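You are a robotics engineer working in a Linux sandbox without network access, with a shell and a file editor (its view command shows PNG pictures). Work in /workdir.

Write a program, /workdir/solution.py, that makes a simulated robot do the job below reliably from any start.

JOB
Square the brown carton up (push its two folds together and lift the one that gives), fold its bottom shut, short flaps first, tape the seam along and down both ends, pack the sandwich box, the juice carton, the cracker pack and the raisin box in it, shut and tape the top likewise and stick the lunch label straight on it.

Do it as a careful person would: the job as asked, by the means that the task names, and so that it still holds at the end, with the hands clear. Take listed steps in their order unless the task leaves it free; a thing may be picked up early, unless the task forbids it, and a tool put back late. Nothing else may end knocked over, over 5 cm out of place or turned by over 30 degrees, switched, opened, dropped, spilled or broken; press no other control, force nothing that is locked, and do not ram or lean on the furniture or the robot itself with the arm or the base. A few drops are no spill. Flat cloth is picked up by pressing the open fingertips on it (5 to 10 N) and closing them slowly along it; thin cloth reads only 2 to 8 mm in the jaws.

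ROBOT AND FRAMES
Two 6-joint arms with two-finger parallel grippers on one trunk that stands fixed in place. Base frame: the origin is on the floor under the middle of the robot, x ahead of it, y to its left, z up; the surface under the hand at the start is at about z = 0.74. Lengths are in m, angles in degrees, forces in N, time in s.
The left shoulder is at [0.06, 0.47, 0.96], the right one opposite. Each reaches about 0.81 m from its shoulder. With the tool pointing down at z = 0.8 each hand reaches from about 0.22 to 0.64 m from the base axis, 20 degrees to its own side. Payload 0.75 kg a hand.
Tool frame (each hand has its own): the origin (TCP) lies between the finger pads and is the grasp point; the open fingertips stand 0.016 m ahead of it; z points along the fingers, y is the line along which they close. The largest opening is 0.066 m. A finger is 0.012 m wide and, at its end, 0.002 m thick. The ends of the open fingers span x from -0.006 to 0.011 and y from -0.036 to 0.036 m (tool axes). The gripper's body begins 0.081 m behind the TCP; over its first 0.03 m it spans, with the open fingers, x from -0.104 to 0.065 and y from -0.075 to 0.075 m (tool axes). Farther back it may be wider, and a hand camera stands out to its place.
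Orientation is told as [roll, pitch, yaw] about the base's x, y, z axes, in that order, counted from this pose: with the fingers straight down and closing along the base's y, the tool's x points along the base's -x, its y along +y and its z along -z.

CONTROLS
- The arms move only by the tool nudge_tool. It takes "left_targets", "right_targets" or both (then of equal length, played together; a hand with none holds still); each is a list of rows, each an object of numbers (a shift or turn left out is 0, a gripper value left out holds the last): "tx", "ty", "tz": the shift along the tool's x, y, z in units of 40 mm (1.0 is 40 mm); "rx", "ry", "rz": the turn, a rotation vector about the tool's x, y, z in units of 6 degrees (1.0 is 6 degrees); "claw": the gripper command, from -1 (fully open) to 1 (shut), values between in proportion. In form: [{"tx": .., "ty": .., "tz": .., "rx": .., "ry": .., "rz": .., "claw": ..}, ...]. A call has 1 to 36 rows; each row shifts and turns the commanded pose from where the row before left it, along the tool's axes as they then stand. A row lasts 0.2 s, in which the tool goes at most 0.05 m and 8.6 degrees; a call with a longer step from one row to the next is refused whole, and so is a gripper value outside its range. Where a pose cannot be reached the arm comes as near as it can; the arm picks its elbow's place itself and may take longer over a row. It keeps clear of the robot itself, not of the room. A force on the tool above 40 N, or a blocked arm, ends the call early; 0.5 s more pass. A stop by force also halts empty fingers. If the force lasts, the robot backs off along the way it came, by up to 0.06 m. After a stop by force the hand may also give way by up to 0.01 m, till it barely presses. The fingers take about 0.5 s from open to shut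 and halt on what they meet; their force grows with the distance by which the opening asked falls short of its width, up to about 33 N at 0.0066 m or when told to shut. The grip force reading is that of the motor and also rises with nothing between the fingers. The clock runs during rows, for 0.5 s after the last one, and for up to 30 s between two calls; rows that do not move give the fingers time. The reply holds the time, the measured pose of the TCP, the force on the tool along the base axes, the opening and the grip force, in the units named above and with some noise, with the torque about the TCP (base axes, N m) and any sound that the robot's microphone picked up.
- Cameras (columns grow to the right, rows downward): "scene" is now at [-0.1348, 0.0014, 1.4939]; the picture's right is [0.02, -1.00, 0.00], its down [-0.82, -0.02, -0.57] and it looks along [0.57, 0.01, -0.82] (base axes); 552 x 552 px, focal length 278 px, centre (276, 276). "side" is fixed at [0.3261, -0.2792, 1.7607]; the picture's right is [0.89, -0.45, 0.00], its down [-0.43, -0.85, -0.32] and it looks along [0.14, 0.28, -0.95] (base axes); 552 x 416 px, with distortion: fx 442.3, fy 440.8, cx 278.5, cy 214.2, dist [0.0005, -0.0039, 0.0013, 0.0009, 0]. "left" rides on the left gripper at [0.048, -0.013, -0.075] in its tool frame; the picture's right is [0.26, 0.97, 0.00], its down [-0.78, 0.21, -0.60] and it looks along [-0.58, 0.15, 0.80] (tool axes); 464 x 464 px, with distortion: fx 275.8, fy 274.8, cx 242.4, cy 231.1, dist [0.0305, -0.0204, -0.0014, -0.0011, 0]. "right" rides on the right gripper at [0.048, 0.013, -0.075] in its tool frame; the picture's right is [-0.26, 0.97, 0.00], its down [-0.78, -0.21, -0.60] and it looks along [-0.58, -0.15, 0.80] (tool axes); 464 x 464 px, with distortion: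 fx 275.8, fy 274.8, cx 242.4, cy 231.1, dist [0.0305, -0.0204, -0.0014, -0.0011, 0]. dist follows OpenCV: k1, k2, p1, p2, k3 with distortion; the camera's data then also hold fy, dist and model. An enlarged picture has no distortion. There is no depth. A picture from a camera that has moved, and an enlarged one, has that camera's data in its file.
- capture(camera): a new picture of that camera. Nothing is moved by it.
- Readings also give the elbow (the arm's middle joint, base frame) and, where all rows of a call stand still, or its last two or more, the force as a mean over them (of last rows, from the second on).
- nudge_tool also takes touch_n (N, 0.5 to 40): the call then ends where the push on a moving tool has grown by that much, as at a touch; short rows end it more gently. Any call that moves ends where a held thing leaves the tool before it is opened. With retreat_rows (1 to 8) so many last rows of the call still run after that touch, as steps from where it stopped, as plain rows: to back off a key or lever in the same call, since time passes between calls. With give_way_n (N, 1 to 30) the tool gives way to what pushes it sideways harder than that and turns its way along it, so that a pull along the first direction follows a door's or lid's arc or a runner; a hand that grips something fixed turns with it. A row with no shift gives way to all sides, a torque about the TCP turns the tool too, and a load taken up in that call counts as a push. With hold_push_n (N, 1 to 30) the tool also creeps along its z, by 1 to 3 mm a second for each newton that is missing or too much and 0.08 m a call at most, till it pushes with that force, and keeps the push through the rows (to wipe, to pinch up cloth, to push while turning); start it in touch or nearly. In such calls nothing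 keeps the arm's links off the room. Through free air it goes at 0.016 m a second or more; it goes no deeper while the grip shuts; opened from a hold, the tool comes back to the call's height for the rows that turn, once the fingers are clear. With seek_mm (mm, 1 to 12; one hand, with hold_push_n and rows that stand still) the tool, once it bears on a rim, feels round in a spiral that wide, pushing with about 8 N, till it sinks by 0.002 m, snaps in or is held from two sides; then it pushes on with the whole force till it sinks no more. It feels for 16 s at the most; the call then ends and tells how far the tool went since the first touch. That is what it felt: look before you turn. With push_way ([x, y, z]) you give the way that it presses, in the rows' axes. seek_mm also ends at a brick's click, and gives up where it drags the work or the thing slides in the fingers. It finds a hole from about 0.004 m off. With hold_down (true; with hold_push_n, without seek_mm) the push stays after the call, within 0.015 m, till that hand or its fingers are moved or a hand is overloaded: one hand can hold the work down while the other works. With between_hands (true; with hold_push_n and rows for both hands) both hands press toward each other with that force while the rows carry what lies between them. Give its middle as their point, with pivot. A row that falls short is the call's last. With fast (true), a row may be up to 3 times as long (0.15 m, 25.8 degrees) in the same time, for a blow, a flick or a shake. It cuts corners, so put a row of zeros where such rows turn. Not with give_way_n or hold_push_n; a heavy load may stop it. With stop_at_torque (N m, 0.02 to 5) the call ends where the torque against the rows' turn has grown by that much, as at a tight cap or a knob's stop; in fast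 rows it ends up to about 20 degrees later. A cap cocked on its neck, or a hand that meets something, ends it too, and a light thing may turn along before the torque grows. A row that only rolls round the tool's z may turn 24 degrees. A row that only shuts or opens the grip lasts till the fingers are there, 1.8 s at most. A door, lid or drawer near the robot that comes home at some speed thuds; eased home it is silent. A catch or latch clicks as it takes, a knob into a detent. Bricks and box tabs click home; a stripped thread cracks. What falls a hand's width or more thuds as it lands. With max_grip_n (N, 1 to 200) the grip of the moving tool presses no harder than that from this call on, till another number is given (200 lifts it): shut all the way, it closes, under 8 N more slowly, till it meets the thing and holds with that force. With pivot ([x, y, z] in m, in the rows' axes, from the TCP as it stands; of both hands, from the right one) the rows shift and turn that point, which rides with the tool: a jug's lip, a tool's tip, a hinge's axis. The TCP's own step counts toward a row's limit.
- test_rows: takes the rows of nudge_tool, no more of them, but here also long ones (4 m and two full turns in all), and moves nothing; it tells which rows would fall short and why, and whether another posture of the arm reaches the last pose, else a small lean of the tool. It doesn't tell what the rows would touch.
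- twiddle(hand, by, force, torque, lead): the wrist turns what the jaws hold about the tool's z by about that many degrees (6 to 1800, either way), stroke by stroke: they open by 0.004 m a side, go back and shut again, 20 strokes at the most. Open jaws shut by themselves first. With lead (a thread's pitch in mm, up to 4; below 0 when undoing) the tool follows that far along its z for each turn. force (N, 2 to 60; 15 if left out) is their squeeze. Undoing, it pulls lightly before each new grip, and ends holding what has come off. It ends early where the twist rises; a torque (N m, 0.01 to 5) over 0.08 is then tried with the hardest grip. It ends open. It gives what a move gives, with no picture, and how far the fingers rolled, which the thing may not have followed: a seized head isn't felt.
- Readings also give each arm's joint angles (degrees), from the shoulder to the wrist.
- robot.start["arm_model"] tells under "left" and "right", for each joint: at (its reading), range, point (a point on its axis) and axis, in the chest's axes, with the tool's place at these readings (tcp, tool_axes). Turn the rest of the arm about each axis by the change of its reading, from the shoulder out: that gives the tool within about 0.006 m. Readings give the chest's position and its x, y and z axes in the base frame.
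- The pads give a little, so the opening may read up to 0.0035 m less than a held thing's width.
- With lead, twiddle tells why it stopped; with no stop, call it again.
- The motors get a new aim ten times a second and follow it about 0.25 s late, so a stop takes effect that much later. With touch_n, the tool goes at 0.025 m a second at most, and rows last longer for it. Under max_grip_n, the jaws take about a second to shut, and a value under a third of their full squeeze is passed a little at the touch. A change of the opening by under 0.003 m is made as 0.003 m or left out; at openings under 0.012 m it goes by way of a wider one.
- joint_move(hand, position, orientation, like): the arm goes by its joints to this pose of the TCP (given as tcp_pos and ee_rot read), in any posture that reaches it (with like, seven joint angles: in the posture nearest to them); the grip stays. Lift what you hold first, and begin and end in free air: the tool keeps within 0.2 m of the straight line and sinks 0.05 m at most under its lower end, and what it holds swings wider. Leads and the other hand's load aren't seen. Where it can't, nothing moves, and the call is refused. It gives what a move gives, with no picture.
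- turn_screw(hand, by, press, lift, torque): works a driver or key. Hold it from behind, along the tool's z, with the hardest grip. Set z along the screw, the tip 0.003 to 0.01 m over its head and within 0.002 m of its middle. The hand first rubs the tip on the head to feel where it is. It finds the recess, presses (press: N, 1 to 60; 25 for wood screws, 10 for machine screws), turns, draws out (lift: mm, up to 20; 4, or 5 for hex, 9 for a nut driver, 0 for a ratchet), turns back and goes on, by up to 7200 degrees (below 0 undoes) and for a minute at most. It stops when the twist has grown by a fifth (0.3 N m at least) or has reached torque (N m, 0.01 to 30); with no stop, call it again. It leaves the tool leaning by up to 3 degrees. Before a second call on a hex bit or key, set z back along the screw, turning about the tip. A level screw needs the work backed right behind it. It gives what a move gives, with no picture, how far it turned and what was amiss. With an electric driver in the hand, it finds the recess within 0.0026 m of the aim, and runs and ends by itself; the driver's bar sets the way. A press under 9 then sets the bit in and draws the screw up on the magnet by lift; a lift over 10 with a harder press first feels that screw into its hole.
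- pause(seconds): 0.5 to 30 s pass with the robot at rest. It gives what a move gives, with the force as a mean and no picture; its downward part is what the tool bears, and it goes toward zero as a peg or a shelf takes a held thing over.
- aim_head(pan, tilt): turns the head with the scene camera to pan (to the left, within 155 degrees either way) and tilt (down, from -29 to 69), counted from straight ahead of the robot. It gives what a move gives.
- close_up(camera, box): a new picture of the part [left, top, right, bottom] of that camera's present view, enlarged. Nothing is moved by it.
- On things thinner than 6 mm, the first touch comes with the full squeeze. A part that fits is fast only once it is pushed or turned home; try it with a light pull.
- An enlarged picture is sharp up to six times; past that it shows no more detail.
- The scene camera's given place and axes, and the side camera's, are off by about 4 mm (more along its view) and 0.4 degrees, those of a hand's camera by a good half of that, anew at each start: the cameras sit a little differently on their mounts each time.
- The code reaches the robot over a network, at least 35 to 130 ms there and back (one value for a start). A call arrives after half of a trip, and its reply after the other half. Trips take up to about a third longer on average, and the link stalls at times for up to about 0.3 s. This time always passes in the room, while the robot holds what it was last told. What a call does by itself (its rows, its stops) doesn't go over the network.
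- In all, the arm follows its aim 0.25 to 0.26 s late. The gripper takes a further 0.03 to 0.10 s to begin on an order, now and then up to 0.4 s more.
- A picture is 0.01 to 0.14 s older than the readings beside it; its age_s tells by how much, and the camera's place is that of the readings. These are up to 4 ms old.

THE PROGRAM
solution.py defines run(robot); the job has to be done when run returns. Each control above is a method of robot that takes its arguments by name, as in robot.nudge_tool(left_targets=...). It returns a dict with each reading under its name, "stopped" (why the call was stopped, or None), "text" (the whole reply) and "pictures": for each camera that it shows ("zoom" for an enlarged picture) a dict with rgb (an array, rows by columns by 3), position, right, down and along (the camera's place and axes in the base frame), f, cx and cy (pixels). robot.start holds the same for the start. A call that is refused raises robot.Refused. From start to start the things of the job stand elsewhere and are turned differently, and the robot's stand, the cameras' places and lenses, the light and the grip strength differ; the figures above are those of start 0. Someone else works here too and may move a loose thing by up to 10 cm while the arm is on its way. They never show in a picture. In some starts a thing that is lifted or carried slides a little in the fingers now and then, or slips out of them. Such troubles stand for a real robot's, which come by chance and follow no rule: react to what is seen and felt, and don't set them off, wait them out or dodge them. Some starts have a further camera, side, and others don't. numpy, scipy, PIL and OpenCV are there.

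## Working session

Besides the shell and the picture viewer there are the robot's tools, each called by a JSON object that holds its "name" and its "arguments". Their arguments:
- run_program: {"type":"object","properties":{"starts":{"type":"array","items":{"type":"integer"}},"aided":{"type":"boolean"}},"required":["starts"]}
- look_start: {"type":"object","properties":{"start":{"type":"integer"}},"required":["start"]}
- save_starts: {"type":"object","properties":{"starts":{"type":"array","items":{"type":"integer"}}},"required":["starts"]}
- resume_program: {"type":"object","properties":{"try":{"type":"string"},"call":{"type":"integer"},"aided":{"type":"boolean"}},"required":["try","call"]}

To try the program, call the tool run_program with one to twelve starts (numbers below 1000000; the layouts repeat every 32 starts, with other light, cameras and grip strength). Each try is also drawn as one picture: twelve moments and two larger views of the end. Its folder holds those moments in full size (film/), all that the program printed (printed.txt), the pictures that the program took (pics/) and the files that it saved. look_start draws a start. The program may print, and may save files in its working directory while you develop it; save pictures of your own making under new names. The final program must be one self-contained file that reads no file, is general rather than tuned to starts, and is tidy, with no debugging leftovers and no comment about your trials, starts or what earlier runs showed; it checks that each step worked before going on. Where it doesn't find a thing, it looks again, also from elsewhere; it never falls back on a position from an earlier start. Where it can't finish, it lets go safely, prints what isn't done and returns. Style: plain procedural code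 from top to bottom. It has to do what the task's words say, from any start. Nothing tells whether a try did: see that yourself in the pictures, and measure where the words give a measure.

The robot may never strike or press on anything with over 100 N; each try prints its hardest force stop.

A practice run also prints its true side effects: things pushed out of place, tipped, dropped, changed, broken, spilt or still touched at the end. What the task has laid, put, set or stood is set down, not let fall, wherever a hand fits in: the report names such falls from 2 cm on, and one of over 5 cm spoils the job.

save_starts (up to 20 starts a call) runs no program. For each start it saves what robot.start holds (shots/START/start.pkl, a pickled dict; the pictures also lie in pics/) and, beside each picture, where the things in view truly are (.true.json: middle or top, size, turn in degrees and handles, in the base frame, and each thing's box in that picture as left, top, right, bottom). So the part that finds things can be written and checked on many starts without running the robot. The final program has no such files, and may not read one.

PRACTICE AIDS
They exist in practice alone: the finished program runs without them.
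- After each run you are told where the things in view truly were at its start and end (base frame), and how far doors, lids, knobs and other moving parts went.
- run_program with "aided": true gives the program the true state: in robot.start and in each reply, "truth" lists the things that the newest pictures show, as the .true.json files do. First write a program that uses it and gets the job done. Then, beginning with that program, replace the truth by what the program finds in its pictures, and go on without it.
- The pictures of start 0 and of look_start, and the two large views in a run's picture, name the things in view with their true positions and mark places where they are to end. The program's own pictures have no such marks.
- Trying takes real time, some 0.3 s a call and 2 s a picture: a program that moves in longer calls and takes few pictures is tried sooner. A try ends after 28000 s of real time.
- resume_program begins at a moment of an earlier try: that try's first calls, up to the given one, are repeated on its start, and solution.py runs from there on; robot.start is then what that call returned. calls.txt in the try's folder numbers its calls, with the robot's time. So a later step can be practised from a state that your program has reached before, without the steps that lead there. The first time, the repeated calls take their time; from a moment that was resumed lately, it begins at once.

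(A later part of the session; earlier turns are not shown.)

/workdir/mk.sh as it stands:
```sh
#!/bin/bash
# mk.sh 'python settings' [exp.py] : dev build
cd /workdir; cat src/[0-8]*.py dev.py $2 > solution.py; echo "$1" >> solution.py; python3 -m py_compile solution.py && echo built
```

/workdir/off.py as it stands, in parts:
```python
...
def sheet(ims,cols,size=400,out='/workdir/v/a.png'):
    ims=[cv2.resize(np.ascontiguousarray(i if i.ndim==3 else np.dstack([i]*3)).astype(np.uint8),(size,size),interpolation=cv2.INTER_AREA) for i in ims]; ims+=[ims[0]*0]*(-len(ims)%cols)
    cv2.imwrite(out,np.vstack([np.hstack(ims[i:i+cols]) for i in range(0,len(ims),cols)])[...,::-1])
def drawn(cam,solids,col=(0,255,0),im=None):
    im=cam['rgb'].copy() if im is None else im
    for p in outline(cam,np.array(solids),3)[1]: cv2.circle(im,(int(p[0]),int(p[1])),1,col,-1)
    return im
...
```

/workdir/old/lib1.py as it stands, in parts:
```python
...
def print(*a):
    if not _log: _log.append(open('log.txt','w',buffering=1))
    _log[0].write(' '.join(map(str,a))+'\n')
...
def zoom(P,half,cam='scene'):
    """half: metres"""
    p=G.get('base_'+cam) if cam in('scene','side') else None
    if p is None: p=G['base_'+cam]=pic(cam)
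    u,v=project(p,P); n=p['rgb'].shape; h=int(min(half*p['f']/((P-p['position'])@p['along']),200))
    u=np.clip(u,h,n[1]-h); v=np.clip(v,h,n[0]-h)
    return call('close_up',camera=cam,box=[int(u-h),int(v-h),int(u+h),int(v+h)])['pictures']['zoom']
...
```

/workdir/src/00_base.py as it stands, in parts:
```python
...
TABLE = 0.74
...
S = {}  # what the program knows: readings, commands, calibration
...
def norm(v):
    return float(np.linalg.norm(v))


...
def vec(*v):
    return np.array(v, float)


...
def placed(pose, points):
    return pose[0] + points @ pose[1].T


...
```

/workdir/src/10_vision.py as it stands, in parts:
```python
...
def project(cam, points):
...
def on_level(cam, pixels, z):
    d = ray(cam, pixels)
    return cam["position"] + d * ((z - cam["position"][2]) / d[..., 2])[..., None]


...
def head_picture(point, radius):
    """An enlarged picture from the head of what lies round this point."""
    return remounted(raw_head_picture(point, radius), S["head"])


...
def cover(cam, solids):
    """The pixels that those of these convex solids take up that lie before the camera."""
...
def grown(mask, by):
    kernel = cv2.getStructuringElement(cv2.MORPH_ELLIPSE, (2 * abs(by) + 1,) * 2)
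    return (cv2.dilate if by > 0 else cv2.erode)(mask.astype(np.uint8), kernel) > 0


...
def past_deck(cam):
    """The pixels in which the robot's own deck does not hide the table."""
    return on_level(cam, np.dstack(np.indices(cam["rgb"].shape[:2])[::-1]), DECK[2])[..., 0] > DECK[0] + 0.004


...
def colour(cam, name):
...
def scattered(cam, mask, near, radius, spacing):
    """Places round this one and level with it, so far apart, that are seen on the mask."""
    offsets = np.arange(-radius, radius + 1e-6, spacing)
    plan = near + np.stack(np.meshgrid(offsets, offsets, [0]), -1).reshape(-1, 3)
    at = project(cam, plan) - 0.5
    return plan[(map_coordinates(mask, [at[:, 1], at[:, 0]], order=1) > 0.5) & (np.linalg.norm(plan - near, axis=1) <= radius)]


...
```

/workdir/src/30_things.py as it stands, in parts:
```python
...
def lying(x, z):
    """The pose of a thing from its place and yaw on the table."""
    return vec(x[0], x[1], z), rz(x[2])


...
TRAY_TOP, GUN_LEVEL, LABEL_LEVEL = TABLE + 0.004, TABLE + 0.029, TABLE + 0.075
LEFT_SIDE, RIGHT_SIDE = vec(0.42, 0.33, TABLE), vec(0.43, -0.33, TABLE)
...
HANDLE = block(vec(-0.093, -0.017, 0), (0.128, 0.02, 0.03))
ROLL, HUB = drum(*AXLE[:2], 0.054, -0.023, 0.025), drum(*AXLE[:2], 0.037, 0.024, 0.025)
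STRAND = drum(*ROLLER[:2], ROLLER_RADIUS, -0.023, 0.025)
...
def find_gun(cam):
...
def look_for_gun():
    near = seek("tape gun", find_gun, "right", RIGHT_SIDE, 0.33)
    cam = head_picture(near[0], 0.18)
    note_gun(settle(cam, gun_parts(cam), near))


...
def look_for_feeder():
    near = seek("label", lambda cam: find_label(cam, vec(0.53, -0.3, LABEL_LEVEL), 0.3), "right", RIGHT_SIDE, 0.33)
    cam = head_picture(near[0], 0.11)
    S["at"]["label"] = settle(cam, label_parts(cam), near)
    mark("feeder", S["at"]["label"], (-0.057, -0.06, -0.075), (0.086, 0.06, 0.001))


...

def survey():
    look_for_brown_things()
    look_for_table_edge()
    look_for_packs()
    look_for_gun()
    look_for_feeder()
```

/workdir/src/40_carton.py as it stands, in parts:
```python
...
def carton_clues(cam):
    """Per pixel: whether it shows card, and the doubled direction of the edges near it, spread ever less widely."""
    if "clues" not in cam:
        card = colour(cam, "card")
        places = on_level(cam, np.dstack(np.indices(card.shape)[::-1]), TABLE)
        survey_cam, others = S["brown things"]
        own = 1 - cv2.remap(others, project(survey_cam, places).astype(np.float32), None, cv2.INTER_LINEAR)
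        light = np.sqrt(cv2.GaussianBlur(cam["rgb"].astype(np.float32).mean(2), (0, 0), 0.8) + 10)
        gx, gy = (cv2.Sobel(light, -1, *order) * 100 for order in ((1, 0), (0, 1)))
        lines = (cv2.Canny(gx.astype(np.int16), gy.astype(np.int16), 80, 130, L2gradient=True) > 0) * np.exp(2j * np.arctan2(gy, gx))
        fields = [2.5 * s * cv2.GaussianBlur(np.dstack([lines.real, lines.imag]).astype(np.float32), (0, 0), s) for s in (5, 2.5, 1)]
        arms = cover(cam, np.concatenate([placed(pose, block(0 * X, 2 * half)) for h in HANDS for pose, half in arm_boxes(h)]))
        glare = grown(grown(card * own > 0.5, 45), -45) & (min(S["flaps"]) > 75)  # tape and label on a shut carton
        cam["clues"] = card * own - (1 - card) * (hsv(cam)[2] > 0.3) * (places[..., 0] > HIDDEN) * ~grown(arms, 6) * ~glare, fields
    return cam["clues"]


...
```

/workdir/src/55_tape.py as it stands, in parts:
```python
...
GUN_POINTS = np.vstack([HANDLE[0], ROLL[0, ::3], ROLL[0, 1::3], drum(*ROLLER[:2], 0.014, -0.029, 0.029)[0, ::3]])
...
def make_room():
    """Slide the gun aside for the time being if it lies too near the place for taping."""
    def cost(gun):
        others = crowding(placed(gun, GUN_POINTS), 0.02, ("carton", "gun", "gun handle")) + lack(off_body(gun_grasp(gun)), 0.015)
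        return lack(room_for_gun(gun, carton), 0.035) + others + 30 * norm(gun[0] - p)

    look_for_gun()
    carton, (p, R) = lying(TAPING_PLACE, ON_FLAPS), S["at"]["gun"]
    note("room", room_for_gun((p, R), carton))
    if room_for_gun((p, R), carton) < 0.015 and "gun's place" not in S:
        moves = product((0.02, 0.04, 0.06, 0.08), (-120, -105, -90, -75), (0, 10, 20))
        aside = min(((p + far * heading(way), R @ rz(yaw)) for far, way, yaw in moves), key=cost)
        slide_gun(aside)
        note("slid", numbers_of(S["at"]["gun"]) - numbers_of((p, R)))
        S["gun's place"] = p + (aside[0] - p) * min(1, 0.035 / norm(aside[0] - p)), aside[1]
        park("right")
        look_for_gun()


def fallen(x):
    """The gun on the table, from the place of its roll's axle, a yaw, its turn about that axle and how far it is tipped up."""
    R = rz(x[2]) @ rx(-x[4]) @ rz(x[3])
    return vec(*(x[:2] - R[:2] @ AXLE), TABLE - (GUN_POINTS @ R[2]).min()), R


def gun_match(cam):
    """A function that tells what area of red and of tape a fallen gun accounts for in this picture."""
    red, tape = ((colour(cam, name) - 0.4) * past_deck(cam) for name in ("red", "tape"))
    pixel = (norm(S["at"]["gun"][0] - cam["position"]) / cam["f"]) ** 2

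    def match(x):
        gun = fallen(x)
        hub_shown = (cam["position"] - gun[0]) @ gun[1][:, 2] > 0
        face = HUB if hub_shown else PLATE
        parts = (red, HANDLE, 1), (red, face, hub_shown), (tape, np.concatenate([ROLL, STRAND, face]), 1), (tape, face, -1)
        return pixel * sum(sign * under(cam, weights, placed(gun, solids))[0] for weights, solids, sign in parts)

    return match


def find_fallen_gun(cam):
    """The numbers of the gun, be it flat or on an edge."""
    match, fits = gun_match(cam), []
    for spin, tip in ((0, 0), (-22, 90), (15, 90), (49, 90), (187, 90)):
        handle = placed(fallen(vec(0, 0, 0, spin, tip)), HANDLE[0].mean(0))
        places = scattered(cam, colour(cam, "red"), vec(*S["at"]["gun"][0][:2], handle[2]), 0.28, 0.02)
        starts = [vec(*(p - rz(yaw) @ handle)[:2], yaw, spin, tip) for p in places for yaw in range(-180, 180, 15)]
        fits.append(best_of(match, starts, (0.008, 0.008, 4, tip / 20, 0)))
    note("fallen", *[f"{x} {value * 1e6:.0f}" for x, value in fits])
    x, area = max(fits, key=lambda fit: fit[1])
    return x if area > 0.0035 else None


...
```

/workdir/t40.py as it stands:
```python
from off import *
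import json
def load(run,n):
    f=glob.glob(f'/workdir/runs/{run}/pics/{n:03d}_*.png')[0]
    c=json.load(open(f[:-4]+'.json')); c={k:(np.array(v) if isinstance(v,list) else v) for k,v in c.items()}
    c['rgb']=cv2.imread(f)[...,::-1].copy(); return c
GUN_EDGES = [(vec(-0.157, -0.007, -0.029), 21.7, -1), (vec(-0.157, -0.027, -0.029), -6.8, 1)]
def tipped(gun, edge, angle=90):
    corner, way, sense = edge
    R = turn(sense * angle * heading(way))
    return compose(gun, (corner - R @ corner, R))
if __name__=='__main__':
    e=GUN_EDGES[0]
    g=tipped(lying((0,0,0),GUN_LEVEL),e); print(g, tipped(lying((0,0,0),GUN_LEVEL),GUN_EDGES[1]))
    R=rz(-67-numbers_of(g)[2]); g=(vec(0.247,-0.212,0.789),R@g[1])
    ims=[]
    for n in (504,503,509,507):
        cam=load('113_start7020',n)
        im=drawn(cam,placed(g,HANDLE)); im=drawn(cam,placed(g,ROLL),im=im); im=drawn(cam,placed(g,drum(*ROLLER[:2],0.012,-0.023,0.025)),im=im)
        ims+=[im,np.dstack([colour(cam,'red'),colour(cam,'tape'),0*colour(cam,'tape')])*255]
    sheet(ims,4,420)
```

```bash
cd /workdir && python3 - <<'E'
import re
def sub(f,a,b):
    s=open(f).read(); assert s.count(a)==1,(f,a,s.count(a)); open(f,'w').write(s.replace(a,b))
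sub('src/30_things.py','''def survey():
''','''def look_for_red_things():
    """Note what the head sees of the colour of the gun's handle that is not the gun."""
    cam = head_picture(RIGHT_SIDE, 0.4)
    others = grown(colour(cam, "red") > 0, 4) & ~grown(cover(cam, placed(S["at"]["gun"], GUN_POINTS[None])), 8)
    S["red things"] = cam, others.astype(np.float32)


def free_of(cam, things):
    """Per pixel: 0 where it shows these things, as they were noted, and else 1."""
    places = on_level(cam, np.dstack(np.indices(cam["rgb"].shape[:2])[::-1]), TABLE)
    return 1 - cv2.remap(S[things][1], project(S[things][0], places).astype(np.float32), None, cv2.INTER_LINEAR)


def survey():
''')
sub('src/30_things.py','''    look_for_gun()
    look_for_feeder()
''','''    look_for_gun()
    look_for_red_things()
    look_for_feeder()
''')
sub('src/40_carton.py','''        card = colour(cam, "card")
        places = on_level(cam, np.dstack(np.indices(card.shape)[::-1]), TABLE)
        survey_cam, others = S["brown things"]
        own = 1 - cv2.remap(others, project(survey_cam, places).astype(np.float32), None, cv2.INTER_LINEAR)
''','''        card, own = colour(cam, "card"), free_of(cam, "brown things")
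        places = on_level(cam, np.dstack(np.indices(card.shape)[::-1]), TABLE)
''')
sub('src/55_tape.py','''    red, tape = ((colour(cam, name) - 0.4) * past_deck(cam) for name in ("red", "tape"))
''','''    red, tape = ((colour(cam, name) * free_of(cam, "red things") - 0.4) * past_deck(cam) for name in ("red", "tape"))
''')
sub('src/55_tape.py','''    match, fits = gun_match(cam), []
''','''    match, red, fits = gun_match(cam), colour(cam, "red") * free_of(cam, "red things"), []
''')
sub('src/55_tape.py','''scattered(cam, colour(cam, "red"), vec(*S["at"]["gun"][0][:2], handle[2])''','''scattered(cam, red, vec(*S["at"]["gun"][0][:2], handle[2])''')
E
cat > t41.py <<'E'
from t40 import load
import off
from off import *
import json,os,sys
off.note=lambda *a: print('   ',*[s.split()[-1] for s in a[1:]],end='')
ims=[]
for run,n,srun in (('120_start5009',100,'119_start5009'),('113_start7020',504,None),('119_start5009',99,None),('119_start3014',92,None),('119_start3014',72,None),('113_start8023',467,None),('112_start2021',221,None),('113_start4042',494,None),('112_start31',240,None)):
    srun=srun or run
    fs=[f for f in sorted(glob.glob(f'runs/{srun}/pics/0[5-9]*zoom.png'))]
    S['at']={'gun':lying((0.33,-0.32,-90),GUN_LEVEL)}
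    best=None
    for f in fs[:16]:
        c=load(srun,int(os.path.basename(f)[:3])); e=norm(project(c,RIGHT_SIDE)-np.array(c['rgb'].shape[1::-1])/2)
        if best is None or e<best[0]: best=e,c
    c=best[1]; S['at']['gun']=find_gun(c); off.head_picture=lambda *a:c; look_for_red_things()
    cam=load(run,n); t=time.time(); x=find_fallen_gun(cam); print('  ->',x,None if x is None else fallen(x)[0],round(time.time()-t,1))
    if x is not None:
        g=fallen(x); im=drawn(cam,placed(g,HANDLE)); im=drawn(cam,placed(g,ROLL),im=im); im=drawn(cam,placed(g,STRAND),im=im); ims.append(im)
sheet(ims[:8],4,400)
E
python3 t41.py
```

```text
    2792 3182 6111 3169 4196  -> [  0.3289  -0.4851 -25.      24.      90.    ] [ 0.3063 -0.4723  0.8167] 0.9
    1421 5341 4475 1503 1879  -> [  0.2616  -0.2438 -68.     -20.875   90.    ] [ 0.2505 -0.211   0.792 ] 0.6
    2782 3160 6050 3158 4137  -> [  0.3269  -0.4851 -26.      25.125   90.    ] [ 0.3049 -0.4721  0.8171] 0.9
    -9000000 -9000000 -9000000 -9000000 -9000000  -> None None 0.1
    10755 5277 5098 3727 4250  -> [  0.4297  -0.521  -80.       0.       0.    ] [ 0.4136 -0.4903  0.769 ] 1.1
    8383 2370 2272 2603 2821  -> [  0.3324  -0.3536 -80.       0.       0.    ] [ 0.3164 -0.3229  0.769 ] 1.1
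    10059 4687 3713 3604 4233  -> [  0.2998  -0.4882 -96.       0.       0.    ] [ 0.2928 -0.4543  0.769 ] 1.0
    9767 4429 3233 3289 3900  -> [  0.4455  -0.4917 -87.       0.       0.    ] [ 0.4333 -0.4593  0.769 ] 1.0
    8822 2619 2638 2656 3135  -> [  0.3045  -0.356  -90.       0.       0.    ] [ 0.294 -0.323  0.769] 1.1
```

View /workdir/v/a.png

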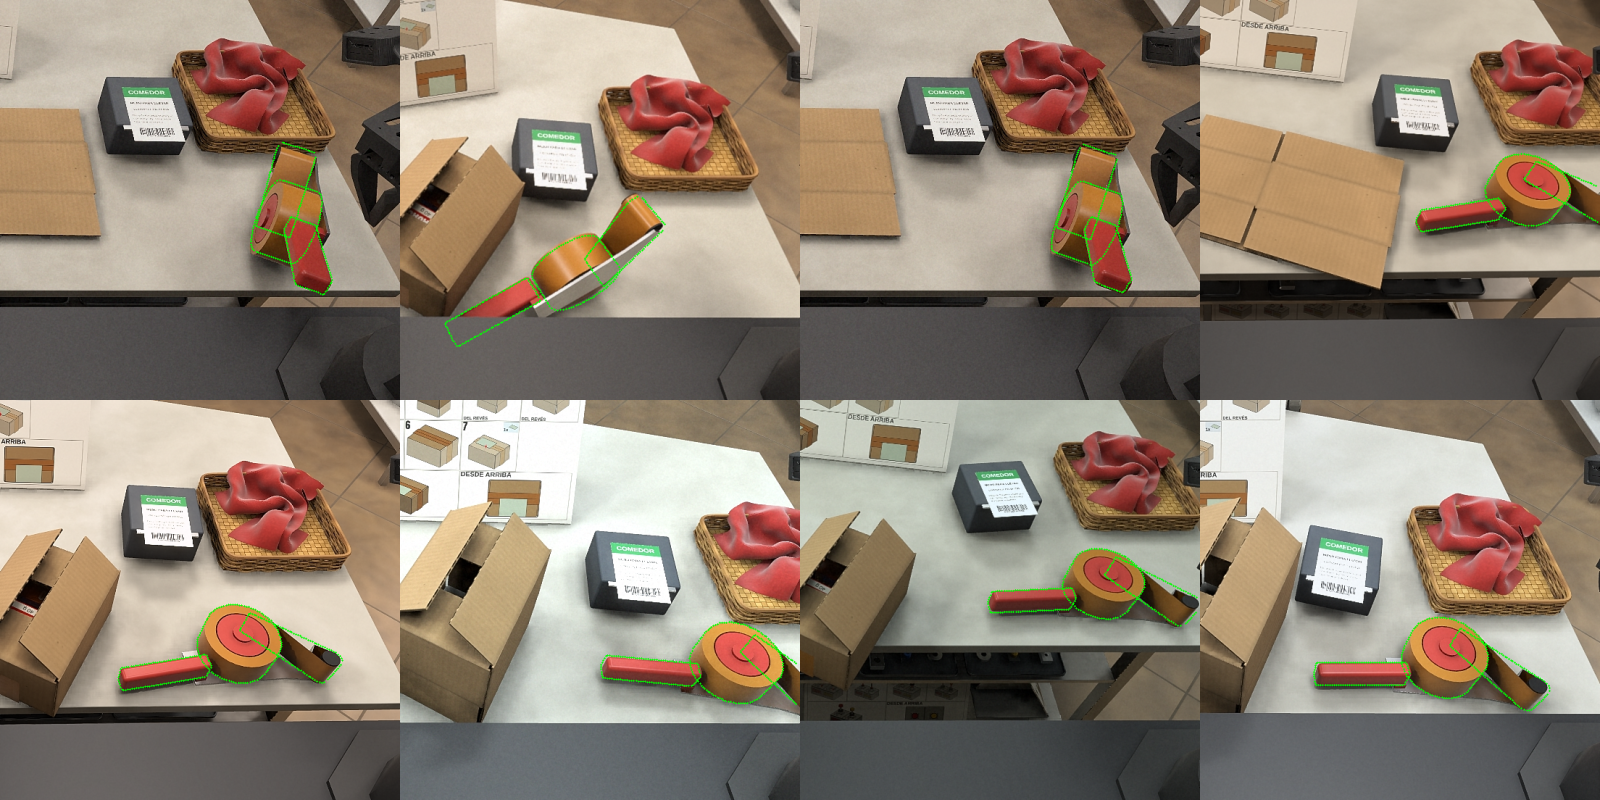

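```bash
cd /workdir && ./mk.sh "WATCH=('tipped',)" exp.py
```

```text
built
```

{"name": "run_program", "arguments": {"starts": [5009,8023], "aided": true}}

```text
start 5009: the program ran to its end; ended at 275 s after 157 calls; force stops 0; side effects: none; picture: runs/122_start5009/film.png
truly, at the start (base frame, m): brown carton middle [0.457, 0.02, 0.742], turned -91.0 degrees; sandwich box middle [0.56, 0.342, 0.764], turned -85.0 degrees; brown carton inside top [0.412, 0.02, 0.819], turned -91.0 degrees; juice carton middle [0.482, 0.335, 0.763], turned -85.0 degrees; cracker pack middle [0.409, 0.328, 0.758], turned -85.0 degrees; raisin box middle [0.34, 0.322, 0.755], turned -85.0 degrees; lunch label middle [0.51, -0.329, 0.815], turned -91.0 degrees; lunch tray middle [0.452, 0.332, 0.745], turned -85.0 degrees; brown carton front bottom flap middle [0.368, 0.021, 0.742], turned to 0.0 degrees (shut 90.0, open 0.0); brown carton left bottom flap middle [0.373, 0.051, 0.749], turned to 0.0 degrees (shut 90.0, open 0.0); brown carton back bottom flap middle [0.365, -0.129, 0.751], turned to 0.2 degrees (shut 90.0, open 0.0); brown carton left wall middle [0.457, 0.05, 0.749], turned to 2.0 degrees (shut 90.0, open 0.0); brown carton back wall middle [0.454, -0.13, 0.751], turned to 178.0 degrees (shut 90.0, open 0.0); brown carton left top flap middle [0.542, 0.048, 0.749], turned to 0.0 degrees (shut 90.0, open 0.0); brown carton front top flap middle [0.546, 0.018, 0.742], turned to 0.0 degrees (shut 90.0, open 0.0); brown carton back top flap middle [0.543, -0.132, 0.751], turned to 0.0 degrees (shut 90.0, open 0.0)
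truly, at the end (base frame, m): brown carton middle [0.458, 0.019, 0.742], turned -92.0 degrees; sandwich box middle [0.56, 0.342, 0.764], turned -85.0 degrees; brown carton inside top [0.414, 0.02, 0.819], turned -92.0 degrees; juice carton middle [0.482, 0.335, 0.763], turned -85.0 degrees; cracker pack middle [0.409, 0.328, 0.758], turned -85.0 degrees; raisin box middle [0.34, 0.322, 0.755], turned -85.0 degrees; lunch label middle [0.51, -0.329, 0.815], turned -91.0 degrees; red tape gun middle [0.375, -0.366, 0.769], turned -86.0 degrees; lunch tray middle [0.452, 0.332, 0.745], turned -85.0 degrees; brown carton right bottom flap middle [0.368, -0.158, 0.744], turned to -0.1 degrees (shut 90.0, open 0.0)
truly, parts that move: brown carton front bottom flap turns from 90 (shut) to 0 (open) degrees: 0 at the start, 0 to 0.1 on the way, 0.1 at the end; brown carton left bottom flap turns from 90 (shut) to 0 (open) degrees: 0 at the start, 0 to 0 on the way, 0 at the end; brown carton back bottom flap turns from 90 (shut) to 0 (open) degrees: 0.2 at the start, 0.2 to 0.6 on the way, 0.5 at the end; brown carton left wall turns from 90 (shut) to 0 (open) degrees: 2 at the start, 2 to 2 on the way, 2 at the end; brown carton back wall turns from 90 (shut) to 0 (open) degrees: 178 at the start, 178 to 178 on the way, 178 at the end; brown carton left top flap turns from 90 (shut) to 0 (open) degrees: 0 at the start, 0 to 0 on the way, 0 at the end; brown carton front top flap turns from 90 (shut) to 0 (open) degrees: 0 at the start, 0 to 0 on the way, 0 at the end; brown carton back top flap turns from 90 (shut) to 0 (open) degrees: 0 at the start, 0 to 0 on the way, 0 at the end
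Starting the step anew, since the right hand cannot reach [ 0.419 -0.301  0.894].
Starting the step anew, since a move was cut short (stopped in row 1 (right hand): the held thing left the tool).
Starting the step anew, since a move was cut short (stopped in row 6 (right hand): the held thing left the tool).
The carton is packed, taped and labelled.

start 8023: the program ran to its end; ended at 272 s after 162 calls; force stops 0; side effects: lunch tape gun on the floor; picture: runs/122_start8023/film.png
truly, at the start (base frame, m): brown carton middle [0.488, 0.184, 0.742], turned -80.0 degrees; sandwich box middle [0.342, 0.429, 0.764], turned 83.0 degrees; brown carton inside top [0.444, 0.177, 0.818], turned -80.0 degrees; juice carton middle [0.419, 0.419, 0.763], turned 83.0 degrees; cracker pack middle [0.491, 0.41, 0.758], turned 83.0 degrees; raisin box middle [0.561, 0.401, 0.755], turned 83.0 degrees; lunch label middle [0.544, -0.273, 0.815], turned -96.0 degrees; brown carton back bottom flap middle [0.425, 0.022, 0.751], turned to 0.0 degrees (shut 90.0, open 0.0); lunch tray middle [0.449, 0.415, 0.745], turned 83.0 degrees; brown carton front bottom flap middle [0.4, 0.17, 0.742], turned to 0.0 degrees (shut 90.0, open 0.0); brown carton back wall middle [0.512, 0.037, 0.751], turned to 178.0 degrees (shut 90.0, open 0.0); brown carton left bottom flap middle [0.399, 0.2, 0.748], turned to 0.0 degrees (shut 90.0, open 0.0); brown carton left wall middle [0.483, 0.214, 0.748], turned to 2.0 degrees (shut 90.0, open 0.0); red tape gun middle [0.363, -0.249, 0.769], turned -101.0 degrees; brown carton left top flap middle [0.566, 0.228, 0.748], turned to 0.0 degrees (shut 90.0, open 0.0); brown carton back top flap middle [0.6, 0.051, 0.751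], turned to 0.0 degrees (shut 90.0, open 0.0)
truly, at the end (base frame, m): brown carton middle [0.488, 0.184, 0.742], turned -80.0 degrees; sandwich box middle [0.342, 0.429, 0.764], turned 83.0 degrees; brown carton inside top [0.444, 0.177, 0.818], turned -80.0 degrees; juice carton middle [0.419, 0.419, 0.763], turned 83.0 degrees; cracker pack middle [0.491, 0.41, 0.758], turned 83.0 degrees; raisin box middle [0.561, 0.401, 0.755], turned 83.0 degrees; lunch label middle [0.544, -0.273, 0.815], turned -96.0 degrees; lunch tray middle [0.449, 0.415, 0.745], turned 83.0 degrees; brown carton left bottom flap middle [0.399, 0.2, 0.748], turned to 0.0 degrees (shut 90.0, open 0.0)
truly, parts that move: brown carton back bottom flap turns from 90 (shut) to 0 (open) degrees: 0 at the start, 0 to 0 on the way, 0 at the end; brown carton front bottom flap turns from 90 (shut) to 0 (open) degrees: 0 at the start, 0 to 0 on the way, 0 at the end; brown carton back wall turns from 90 (shut) to 0 (open) degrees: 178 at the start, 178 to 178 on the way, 178 at the end; brown carton left bottom flap turns from 90 (shut) to 0 (open) degrees: 0 at the start, 0 to 0 on the way, 0 at the end; brown carton left wall turns from 90 (shut) to 0 (open) degrees: 2 at the start, 2 to 2 on the way, 2 at the end; brown carton left top flap turns from 90 (shut) to 0 (open) degrees: 0 at the start, 0 to 0 on the way, 0 at the end; brown carton back top flap turns from 90 (shut) to 0 (open) degrees: 0 at the start, 0 to 0 on the way, 0 at the end; brown carton front top flap turns from 90 (shut) to 0 (open) degrees: 0 at the start, 0 to 0 on the way, 0 at the end
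Starting the step anew, since the tape gun is not to be seen.
Starting the step anew, since the tape gun is not to be seen.
Starting the step anew, since the tape gun is not to be seen.
Starting the step anew, since the tape gun is not to be seen.
```

```bash
cd /workdir && for s in 5009 8023; do grep -v "^\[[0-9]\{1,2\}\] \(cal\|fit\)" runs/122_start$s/log.txt | awk '/== 1 /{f=1} f' | cut -c1-230 | head -24; done
```

```text
[57] == 1 dropper  t=104 cpu=5
[62] gun 0 [ 1.5   -3.937  0.   ] 0.928
[65] gun width 0.022
[67] drop 1.799 (-1, 15, 25)
[71] TROUBLE the right hand cannot reach [ 0.419 -0.301  0.894]
[78] == 2 recover  t=149 cpu=6
[79] fallen [  0.495  -0.486 -58.      0.      0.   ] -1192 [  0.442  -0.47  -60.    -18.625  90.   ] -277 [  0.398  -0.405 -45.     24.     90.   ] 1279 [  0.387  -0.392 -43.     29.875  90.   ] 1126 [  0.472  -0.457 134.    182.
[80] fallen [  0.495  -0.486 -58.      0.      0.   ] -1160 [  0.444  -0.47  -59.    -18.625  90.   ] -256 [  0.398  -0.405 -45.     24.     90.   ] 1338 [  0.387  -0.394 -44.     28.75   90.   ] 1309 [  0.472  -0.457 135.    182.
[82] fallen [  0.167  -0.249 165.      0.      0.   ] 137 [  0.402  -0.414 -54.      7.25   90.   ] 4345 [  0.4    -0.411 -50.     17.25   90.   ] 4924 [  0.373  -0.383 -38.     44.5    90.   ] 3947 [  0.405  -0.423 123.    167.87
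[85] edge [  0.4    -0.411 -50.     17.25   90.   ] [  0.396  -0.404 -44.75   31.125  90.   ] 9363.706 [ 0.381 -0.387  0.82 ] [0.374, -0.378, 0.817]
[85] place [  0.38   -0.405 -85.5  ] 0.000
[93]   tipped | m[ 0.456 -0.056  0.746] y-92.0 t0 rw=2 F [ 1. -0.  1.] [ 0.  0. -5.]
[93] flat [  0.38   -0.405 -85.5  ] {'name': 'red tape gun', 'centre': [0.372, -0.38, 0.769], 'size': [0.307, 0.125, 0.058], 'yaw': -106.0, 'tilt': 0, 'foot_top_z': [0.74, 0.798], 'handles': [[0.381, -0.286, 0.769]], 'n': 93}
[99] gun 0 [ 1.5   -0.188  0.   ] 0.831
[102] gun width 0.022
[106] held [48.     0.002  0.004] 0.621 0.022
[107] slide [54.75  1.    0.  ]
[110] STOP stopped in row 1 (right hand): the held thing left the tool; the commanded pose is now the measured one
[110] TROUBLE a move was cut short (stopped in row 1 (right hand): the held thing left the tool)
[119] fallen [  0.342  -0.401 -94.      0.      0.   ] 10541 [   0.252   -0.35  -125.     -23.125   90.   ] 3321 [  0.267  -0.366 -94.     10.5    90.   ] 3162 [  0.279  -0.395 -86.     49.     90.   ] 3309 [  0.335  -0.391  90.  
[124] gun 0 [ 1.5 -3.   0. ] 0.902
[127] gun width 0.022
[128] STOP stopped in row 6 (right hand): the held thing left the tool; the commanded pose is now the measured one
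[128] TROUBLE a move was cut short (stopped in row 6 (right hand): the held thing left the tool)
[57] == 1 dropper  t=101 cpu=5
[62] gun 0 [0.937 0.187 0.   ] 0.966
[65] gun width 0.022
[67] drop 0.000 (1, 15, 0)
[73] heard: thud, thud
[74] lies {'name': 'red tape gun', 'centre': [0.278, -0.239, 0.92], 'size': [0.307, 0.125, 0.058], 'yaw': -98.0, 'tilt': 102, 'foot_top_z': [0.807, 1.033], 'handles': [[0.295, -0.147, 0.934]], 'n': 72}
[74] == 2 recover  t=135 cpu=6
[75] fallen None -9000000 None -9000000 None -9000000 None -9000000 None -9000000
[76] fallen None -9000000 None -9000000 None -9000000 None -9000000 None -9000000
[78] fallen None -9000000 None -9000000 None -9000000 None -9000000 None -9000000
[80] fallen None -9000000 None -9000000 None -9000000 [   0.544   -0.485 -101.      53.5     90.   ] -1568 None -9000000
[82] fallen None -9000000 None -9000000 None -9000000 [ 0.504  0.093 -1.    49.    90.   ] -841 None -9000000
[84] fallen None -9000000 None -9000000 None -9000000 None -9000000 None -9000000
[86] fallen None -9000000 None -9000000 [  0.664  -0.482 -28.     19.5    90.   ] -947 [  0.74   -0.27  -87.     54.625  90.   ] -481 None -9000000
[88] fallen None -9000000 None -9000000 None -9000000 [ 0.49   0.045 -4.    46.75  90.   ] -808 None -9000000
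[88] TROUBLE the tape gun is not to be seen
[97] fallen None -9000000 None -9000000 None -9000000 None -9000000 None -9000000
[98] fallen None -9000000 None -9000000 None -9000000 None -9000000 None -9000000
[100] fallen None -9000000 None -9000000 None -9000000 [  0.698  -0.326 -53.     49.     90.   ] -2137 None -9000000
[102] fallen None -9000000 None -9000000 None -9000000 [  0.59   -0.415 -84.     49.     90.   ] -1326 None -9000000
[104] fallen None -9000000 None -9000000 None -9000000 [ 0.504  0.073  0.    49.    90.   ] -914 None -9000000
[106] fallen None -9000000 None -9000000 None -9000000 None -9000000 None -9000000
[108] fallen None -9000000 None -9000000 [  0.67   -0.466 -26.     19.5    90.   ] -938 [ 0.81  -0.219  0.    55.75  90.   ] -435 None -9000000
[110] fallen None -9000000 None -9000000 None -9000000 [ 0.482  0.051 -8.    49.    90.   ] -809 None -9000000
```

View /workdir/runs/122_start5009/film.png

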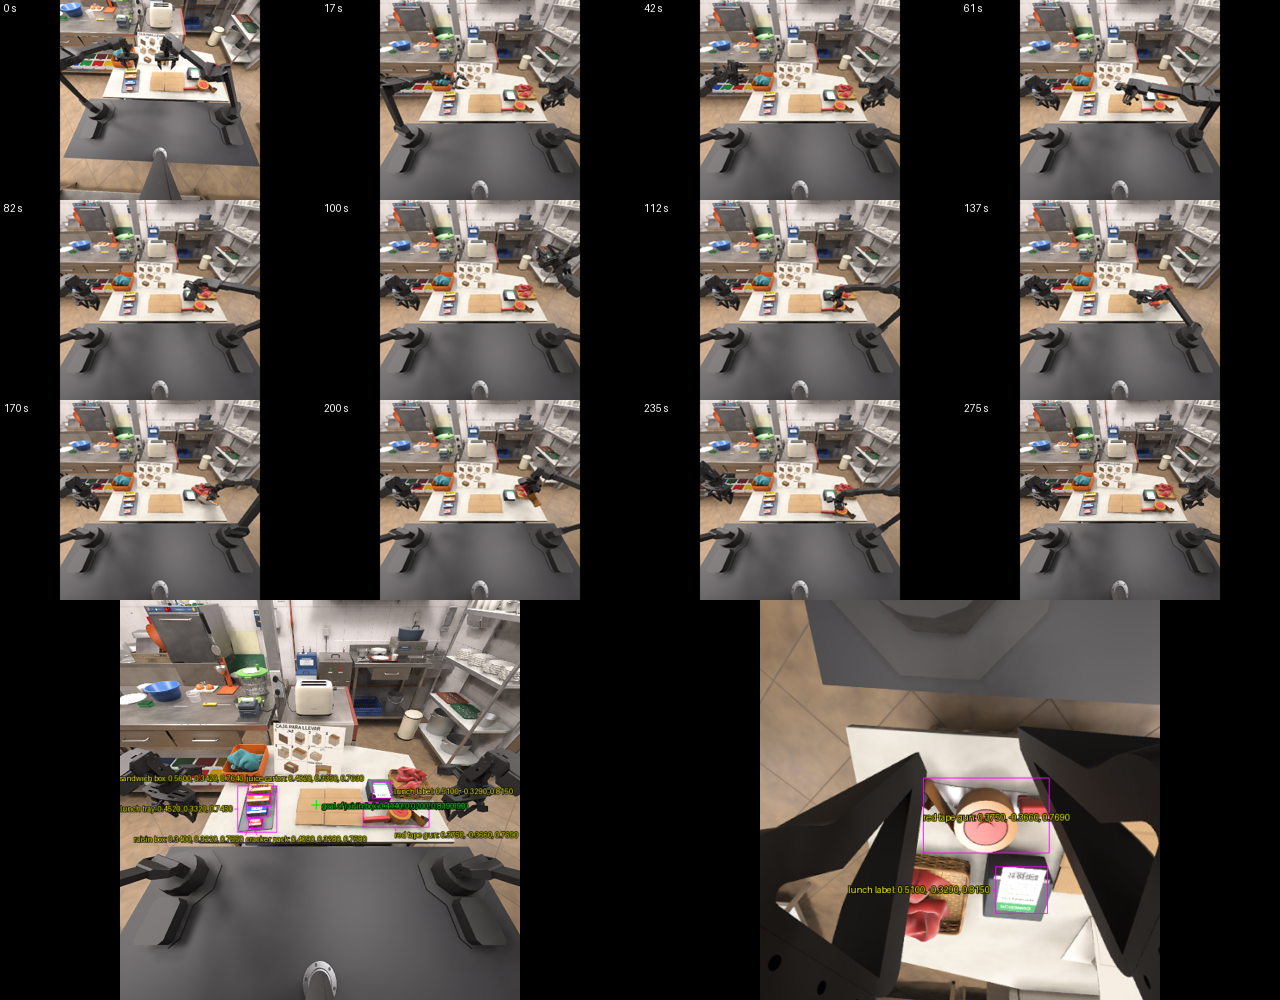

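```bash
cd /workdir && python3 - <<'E'
def sub(f,a,b):
    s=open(f).read(); assert s.count(a)==1,(f,a,s.count(a)); open(f,'w').write(s.replace(a,b))
sub('src/55_tape.py','''    red, tape = ((colour(cam, name) * free_of(cam, "red things") - 0.4) * past_deck(cam) for name in ("red", "tape"))
''','''    red, tape = ((colour(cam, name) - 0.4) * past_deck(cam) for name in ("red", "tape"))
    red = np.minimum(red, free_of(cam, "red things"))
''')
E
ls runs/122_start5009/pics | sort -n | grep png | tail -32 | tr '\n' ' '; sed -i "s/for run,n,srun in ((/for run,n,srun in (('122_start5009',int(sys.argv[1]),None),(/" t41.py; python3 t41.py $(ls runs/122_start5009/pics | sort -n | grep zoom.png | awk -F_ '$1>85{print $1+0; exit}')
```

```text
065_zoom.png 066_zoom.png 067_zoom.png 068_zoom.png 069_zoom.png 070_zoom.png 071_zoom.png 072_zoom.png 073_zoom.png 074_zoom.png 078_right.png 099_zoom.png 100_zoom.png 102_right.png 106_right.png 115_zoom.png 118_zoom.png 119_zoom.png 122_right.png 130_zoom.png 131_right.png 145_zoom.png 146_zoom.png 147_zoom.png 150_right.png 165_zoom.png 166_zoom.png 167_zoom.png 170_right.png 178_zoom.png 179_right.png 187_zoom.png     -660 259 1444 1230 1094  -> None None 0.7
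    2792 3182 6111 3169 4196  -> [  0.3289  -0.4851 -25.      24.      90.    ] [ 0.3063 -0.4723  0.8167] 0.9
    1421 5341 4475 1503 1879  -> [  0.2616  -0.2438 -68.     -20.875   90.    ] [ 0.2505 -0.211   0.792 ] 0.6
    2782 3160 6050 3158 4137  -> [  0.3269  -0.4851 -26.      25.125   90.    ] [ 0.3049 -0.4721  0.8171] 0.9
    -9000000 -9000000 -9000000 -9000000 -9000000  -> None None 0.1
    10755 5277 5098 3727 4250  -> [  0.4297  -0.521  -80.       0.       0.    ] [ 0.4136 -0.4903  0.769 ] 1.2
    8383 2370 2272 2603 2821  -> [  0.3324  -0.3536 -80.       0.       0.    ] [ 0.3164 -0.3229  0.769 ] 1.1
    10059 4687 3713 3604 4233  -> [  0.2998  -0.4882 -96.       0.       0.    ] [ 0.2928 -0.4543  0.769 ] 1.1
    9767 4429 3233 3289 3900  -> [  0.4455  -0.4917 -87.       0.       0.    ] [ 0.4333 -0.4593  0.769 ] 1.1
    8822 2619 2638 2656 3135  -> [  0.3045  -0.356  -90.       0.       0.    ] [ 0.294 -0.323  0.769] 1.1
```

View /workdir/v/a.png

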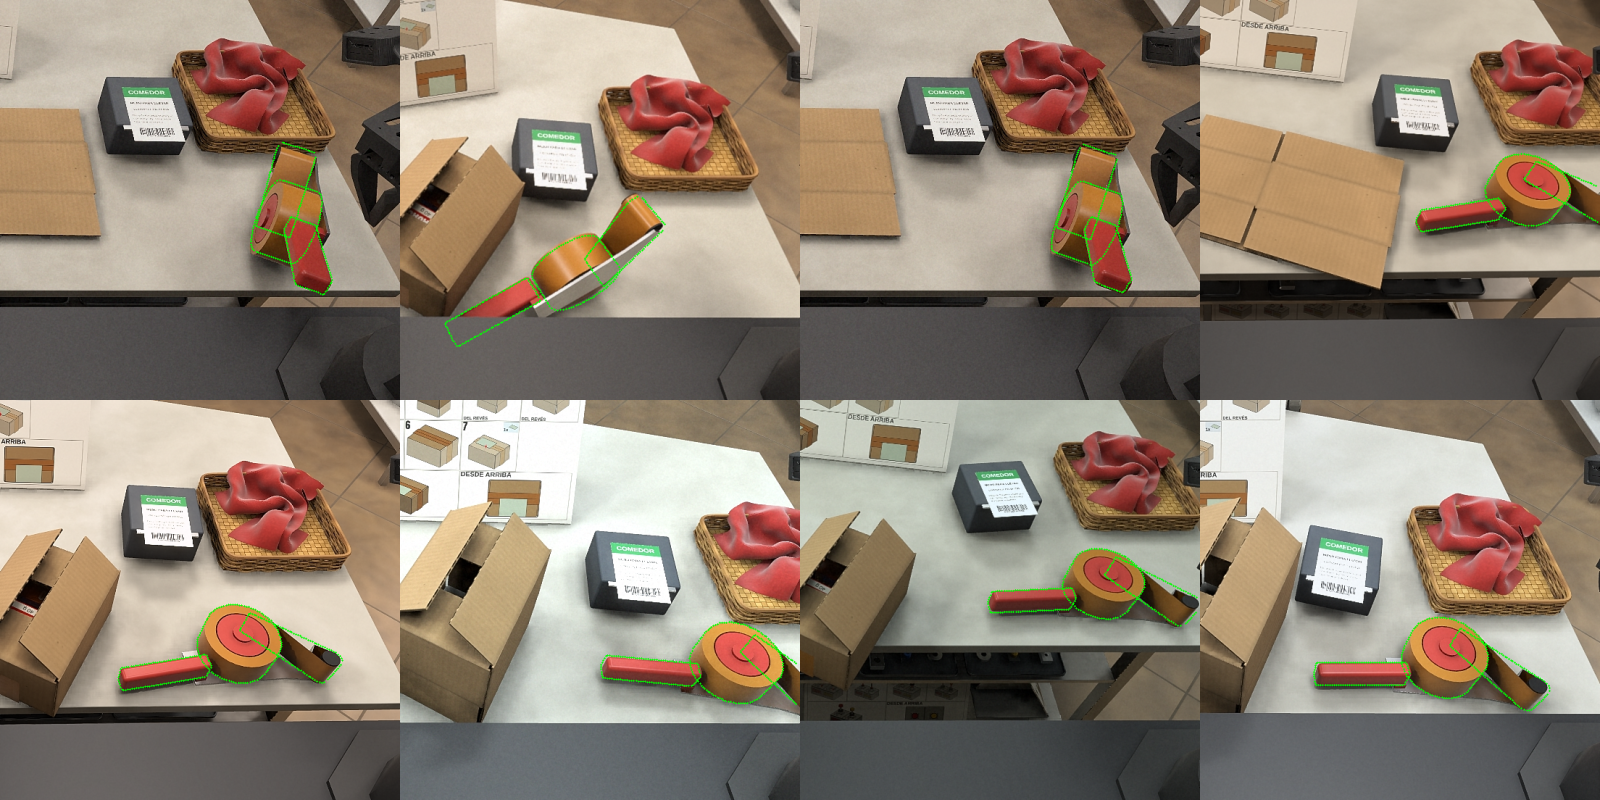

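```bash
cd /workdir && cat > t42.py <<'E'
from t40 import load
import off
from off import *
S.update(pickle.load(open('runs/122_start5009/ck2.pkl','rb'))[0])
cam=load('122_start5009',99)
f=free_of(cam,'red things')
sheet([cam['rgb'],np.dstack([colour(cam,'red'),colour(cam,'tape'),1-f])*255,S['red things'][0]['rgb'],S['red things'][1]*255],4,400)
E
python3 t42.py
```

```text
(no output)
```

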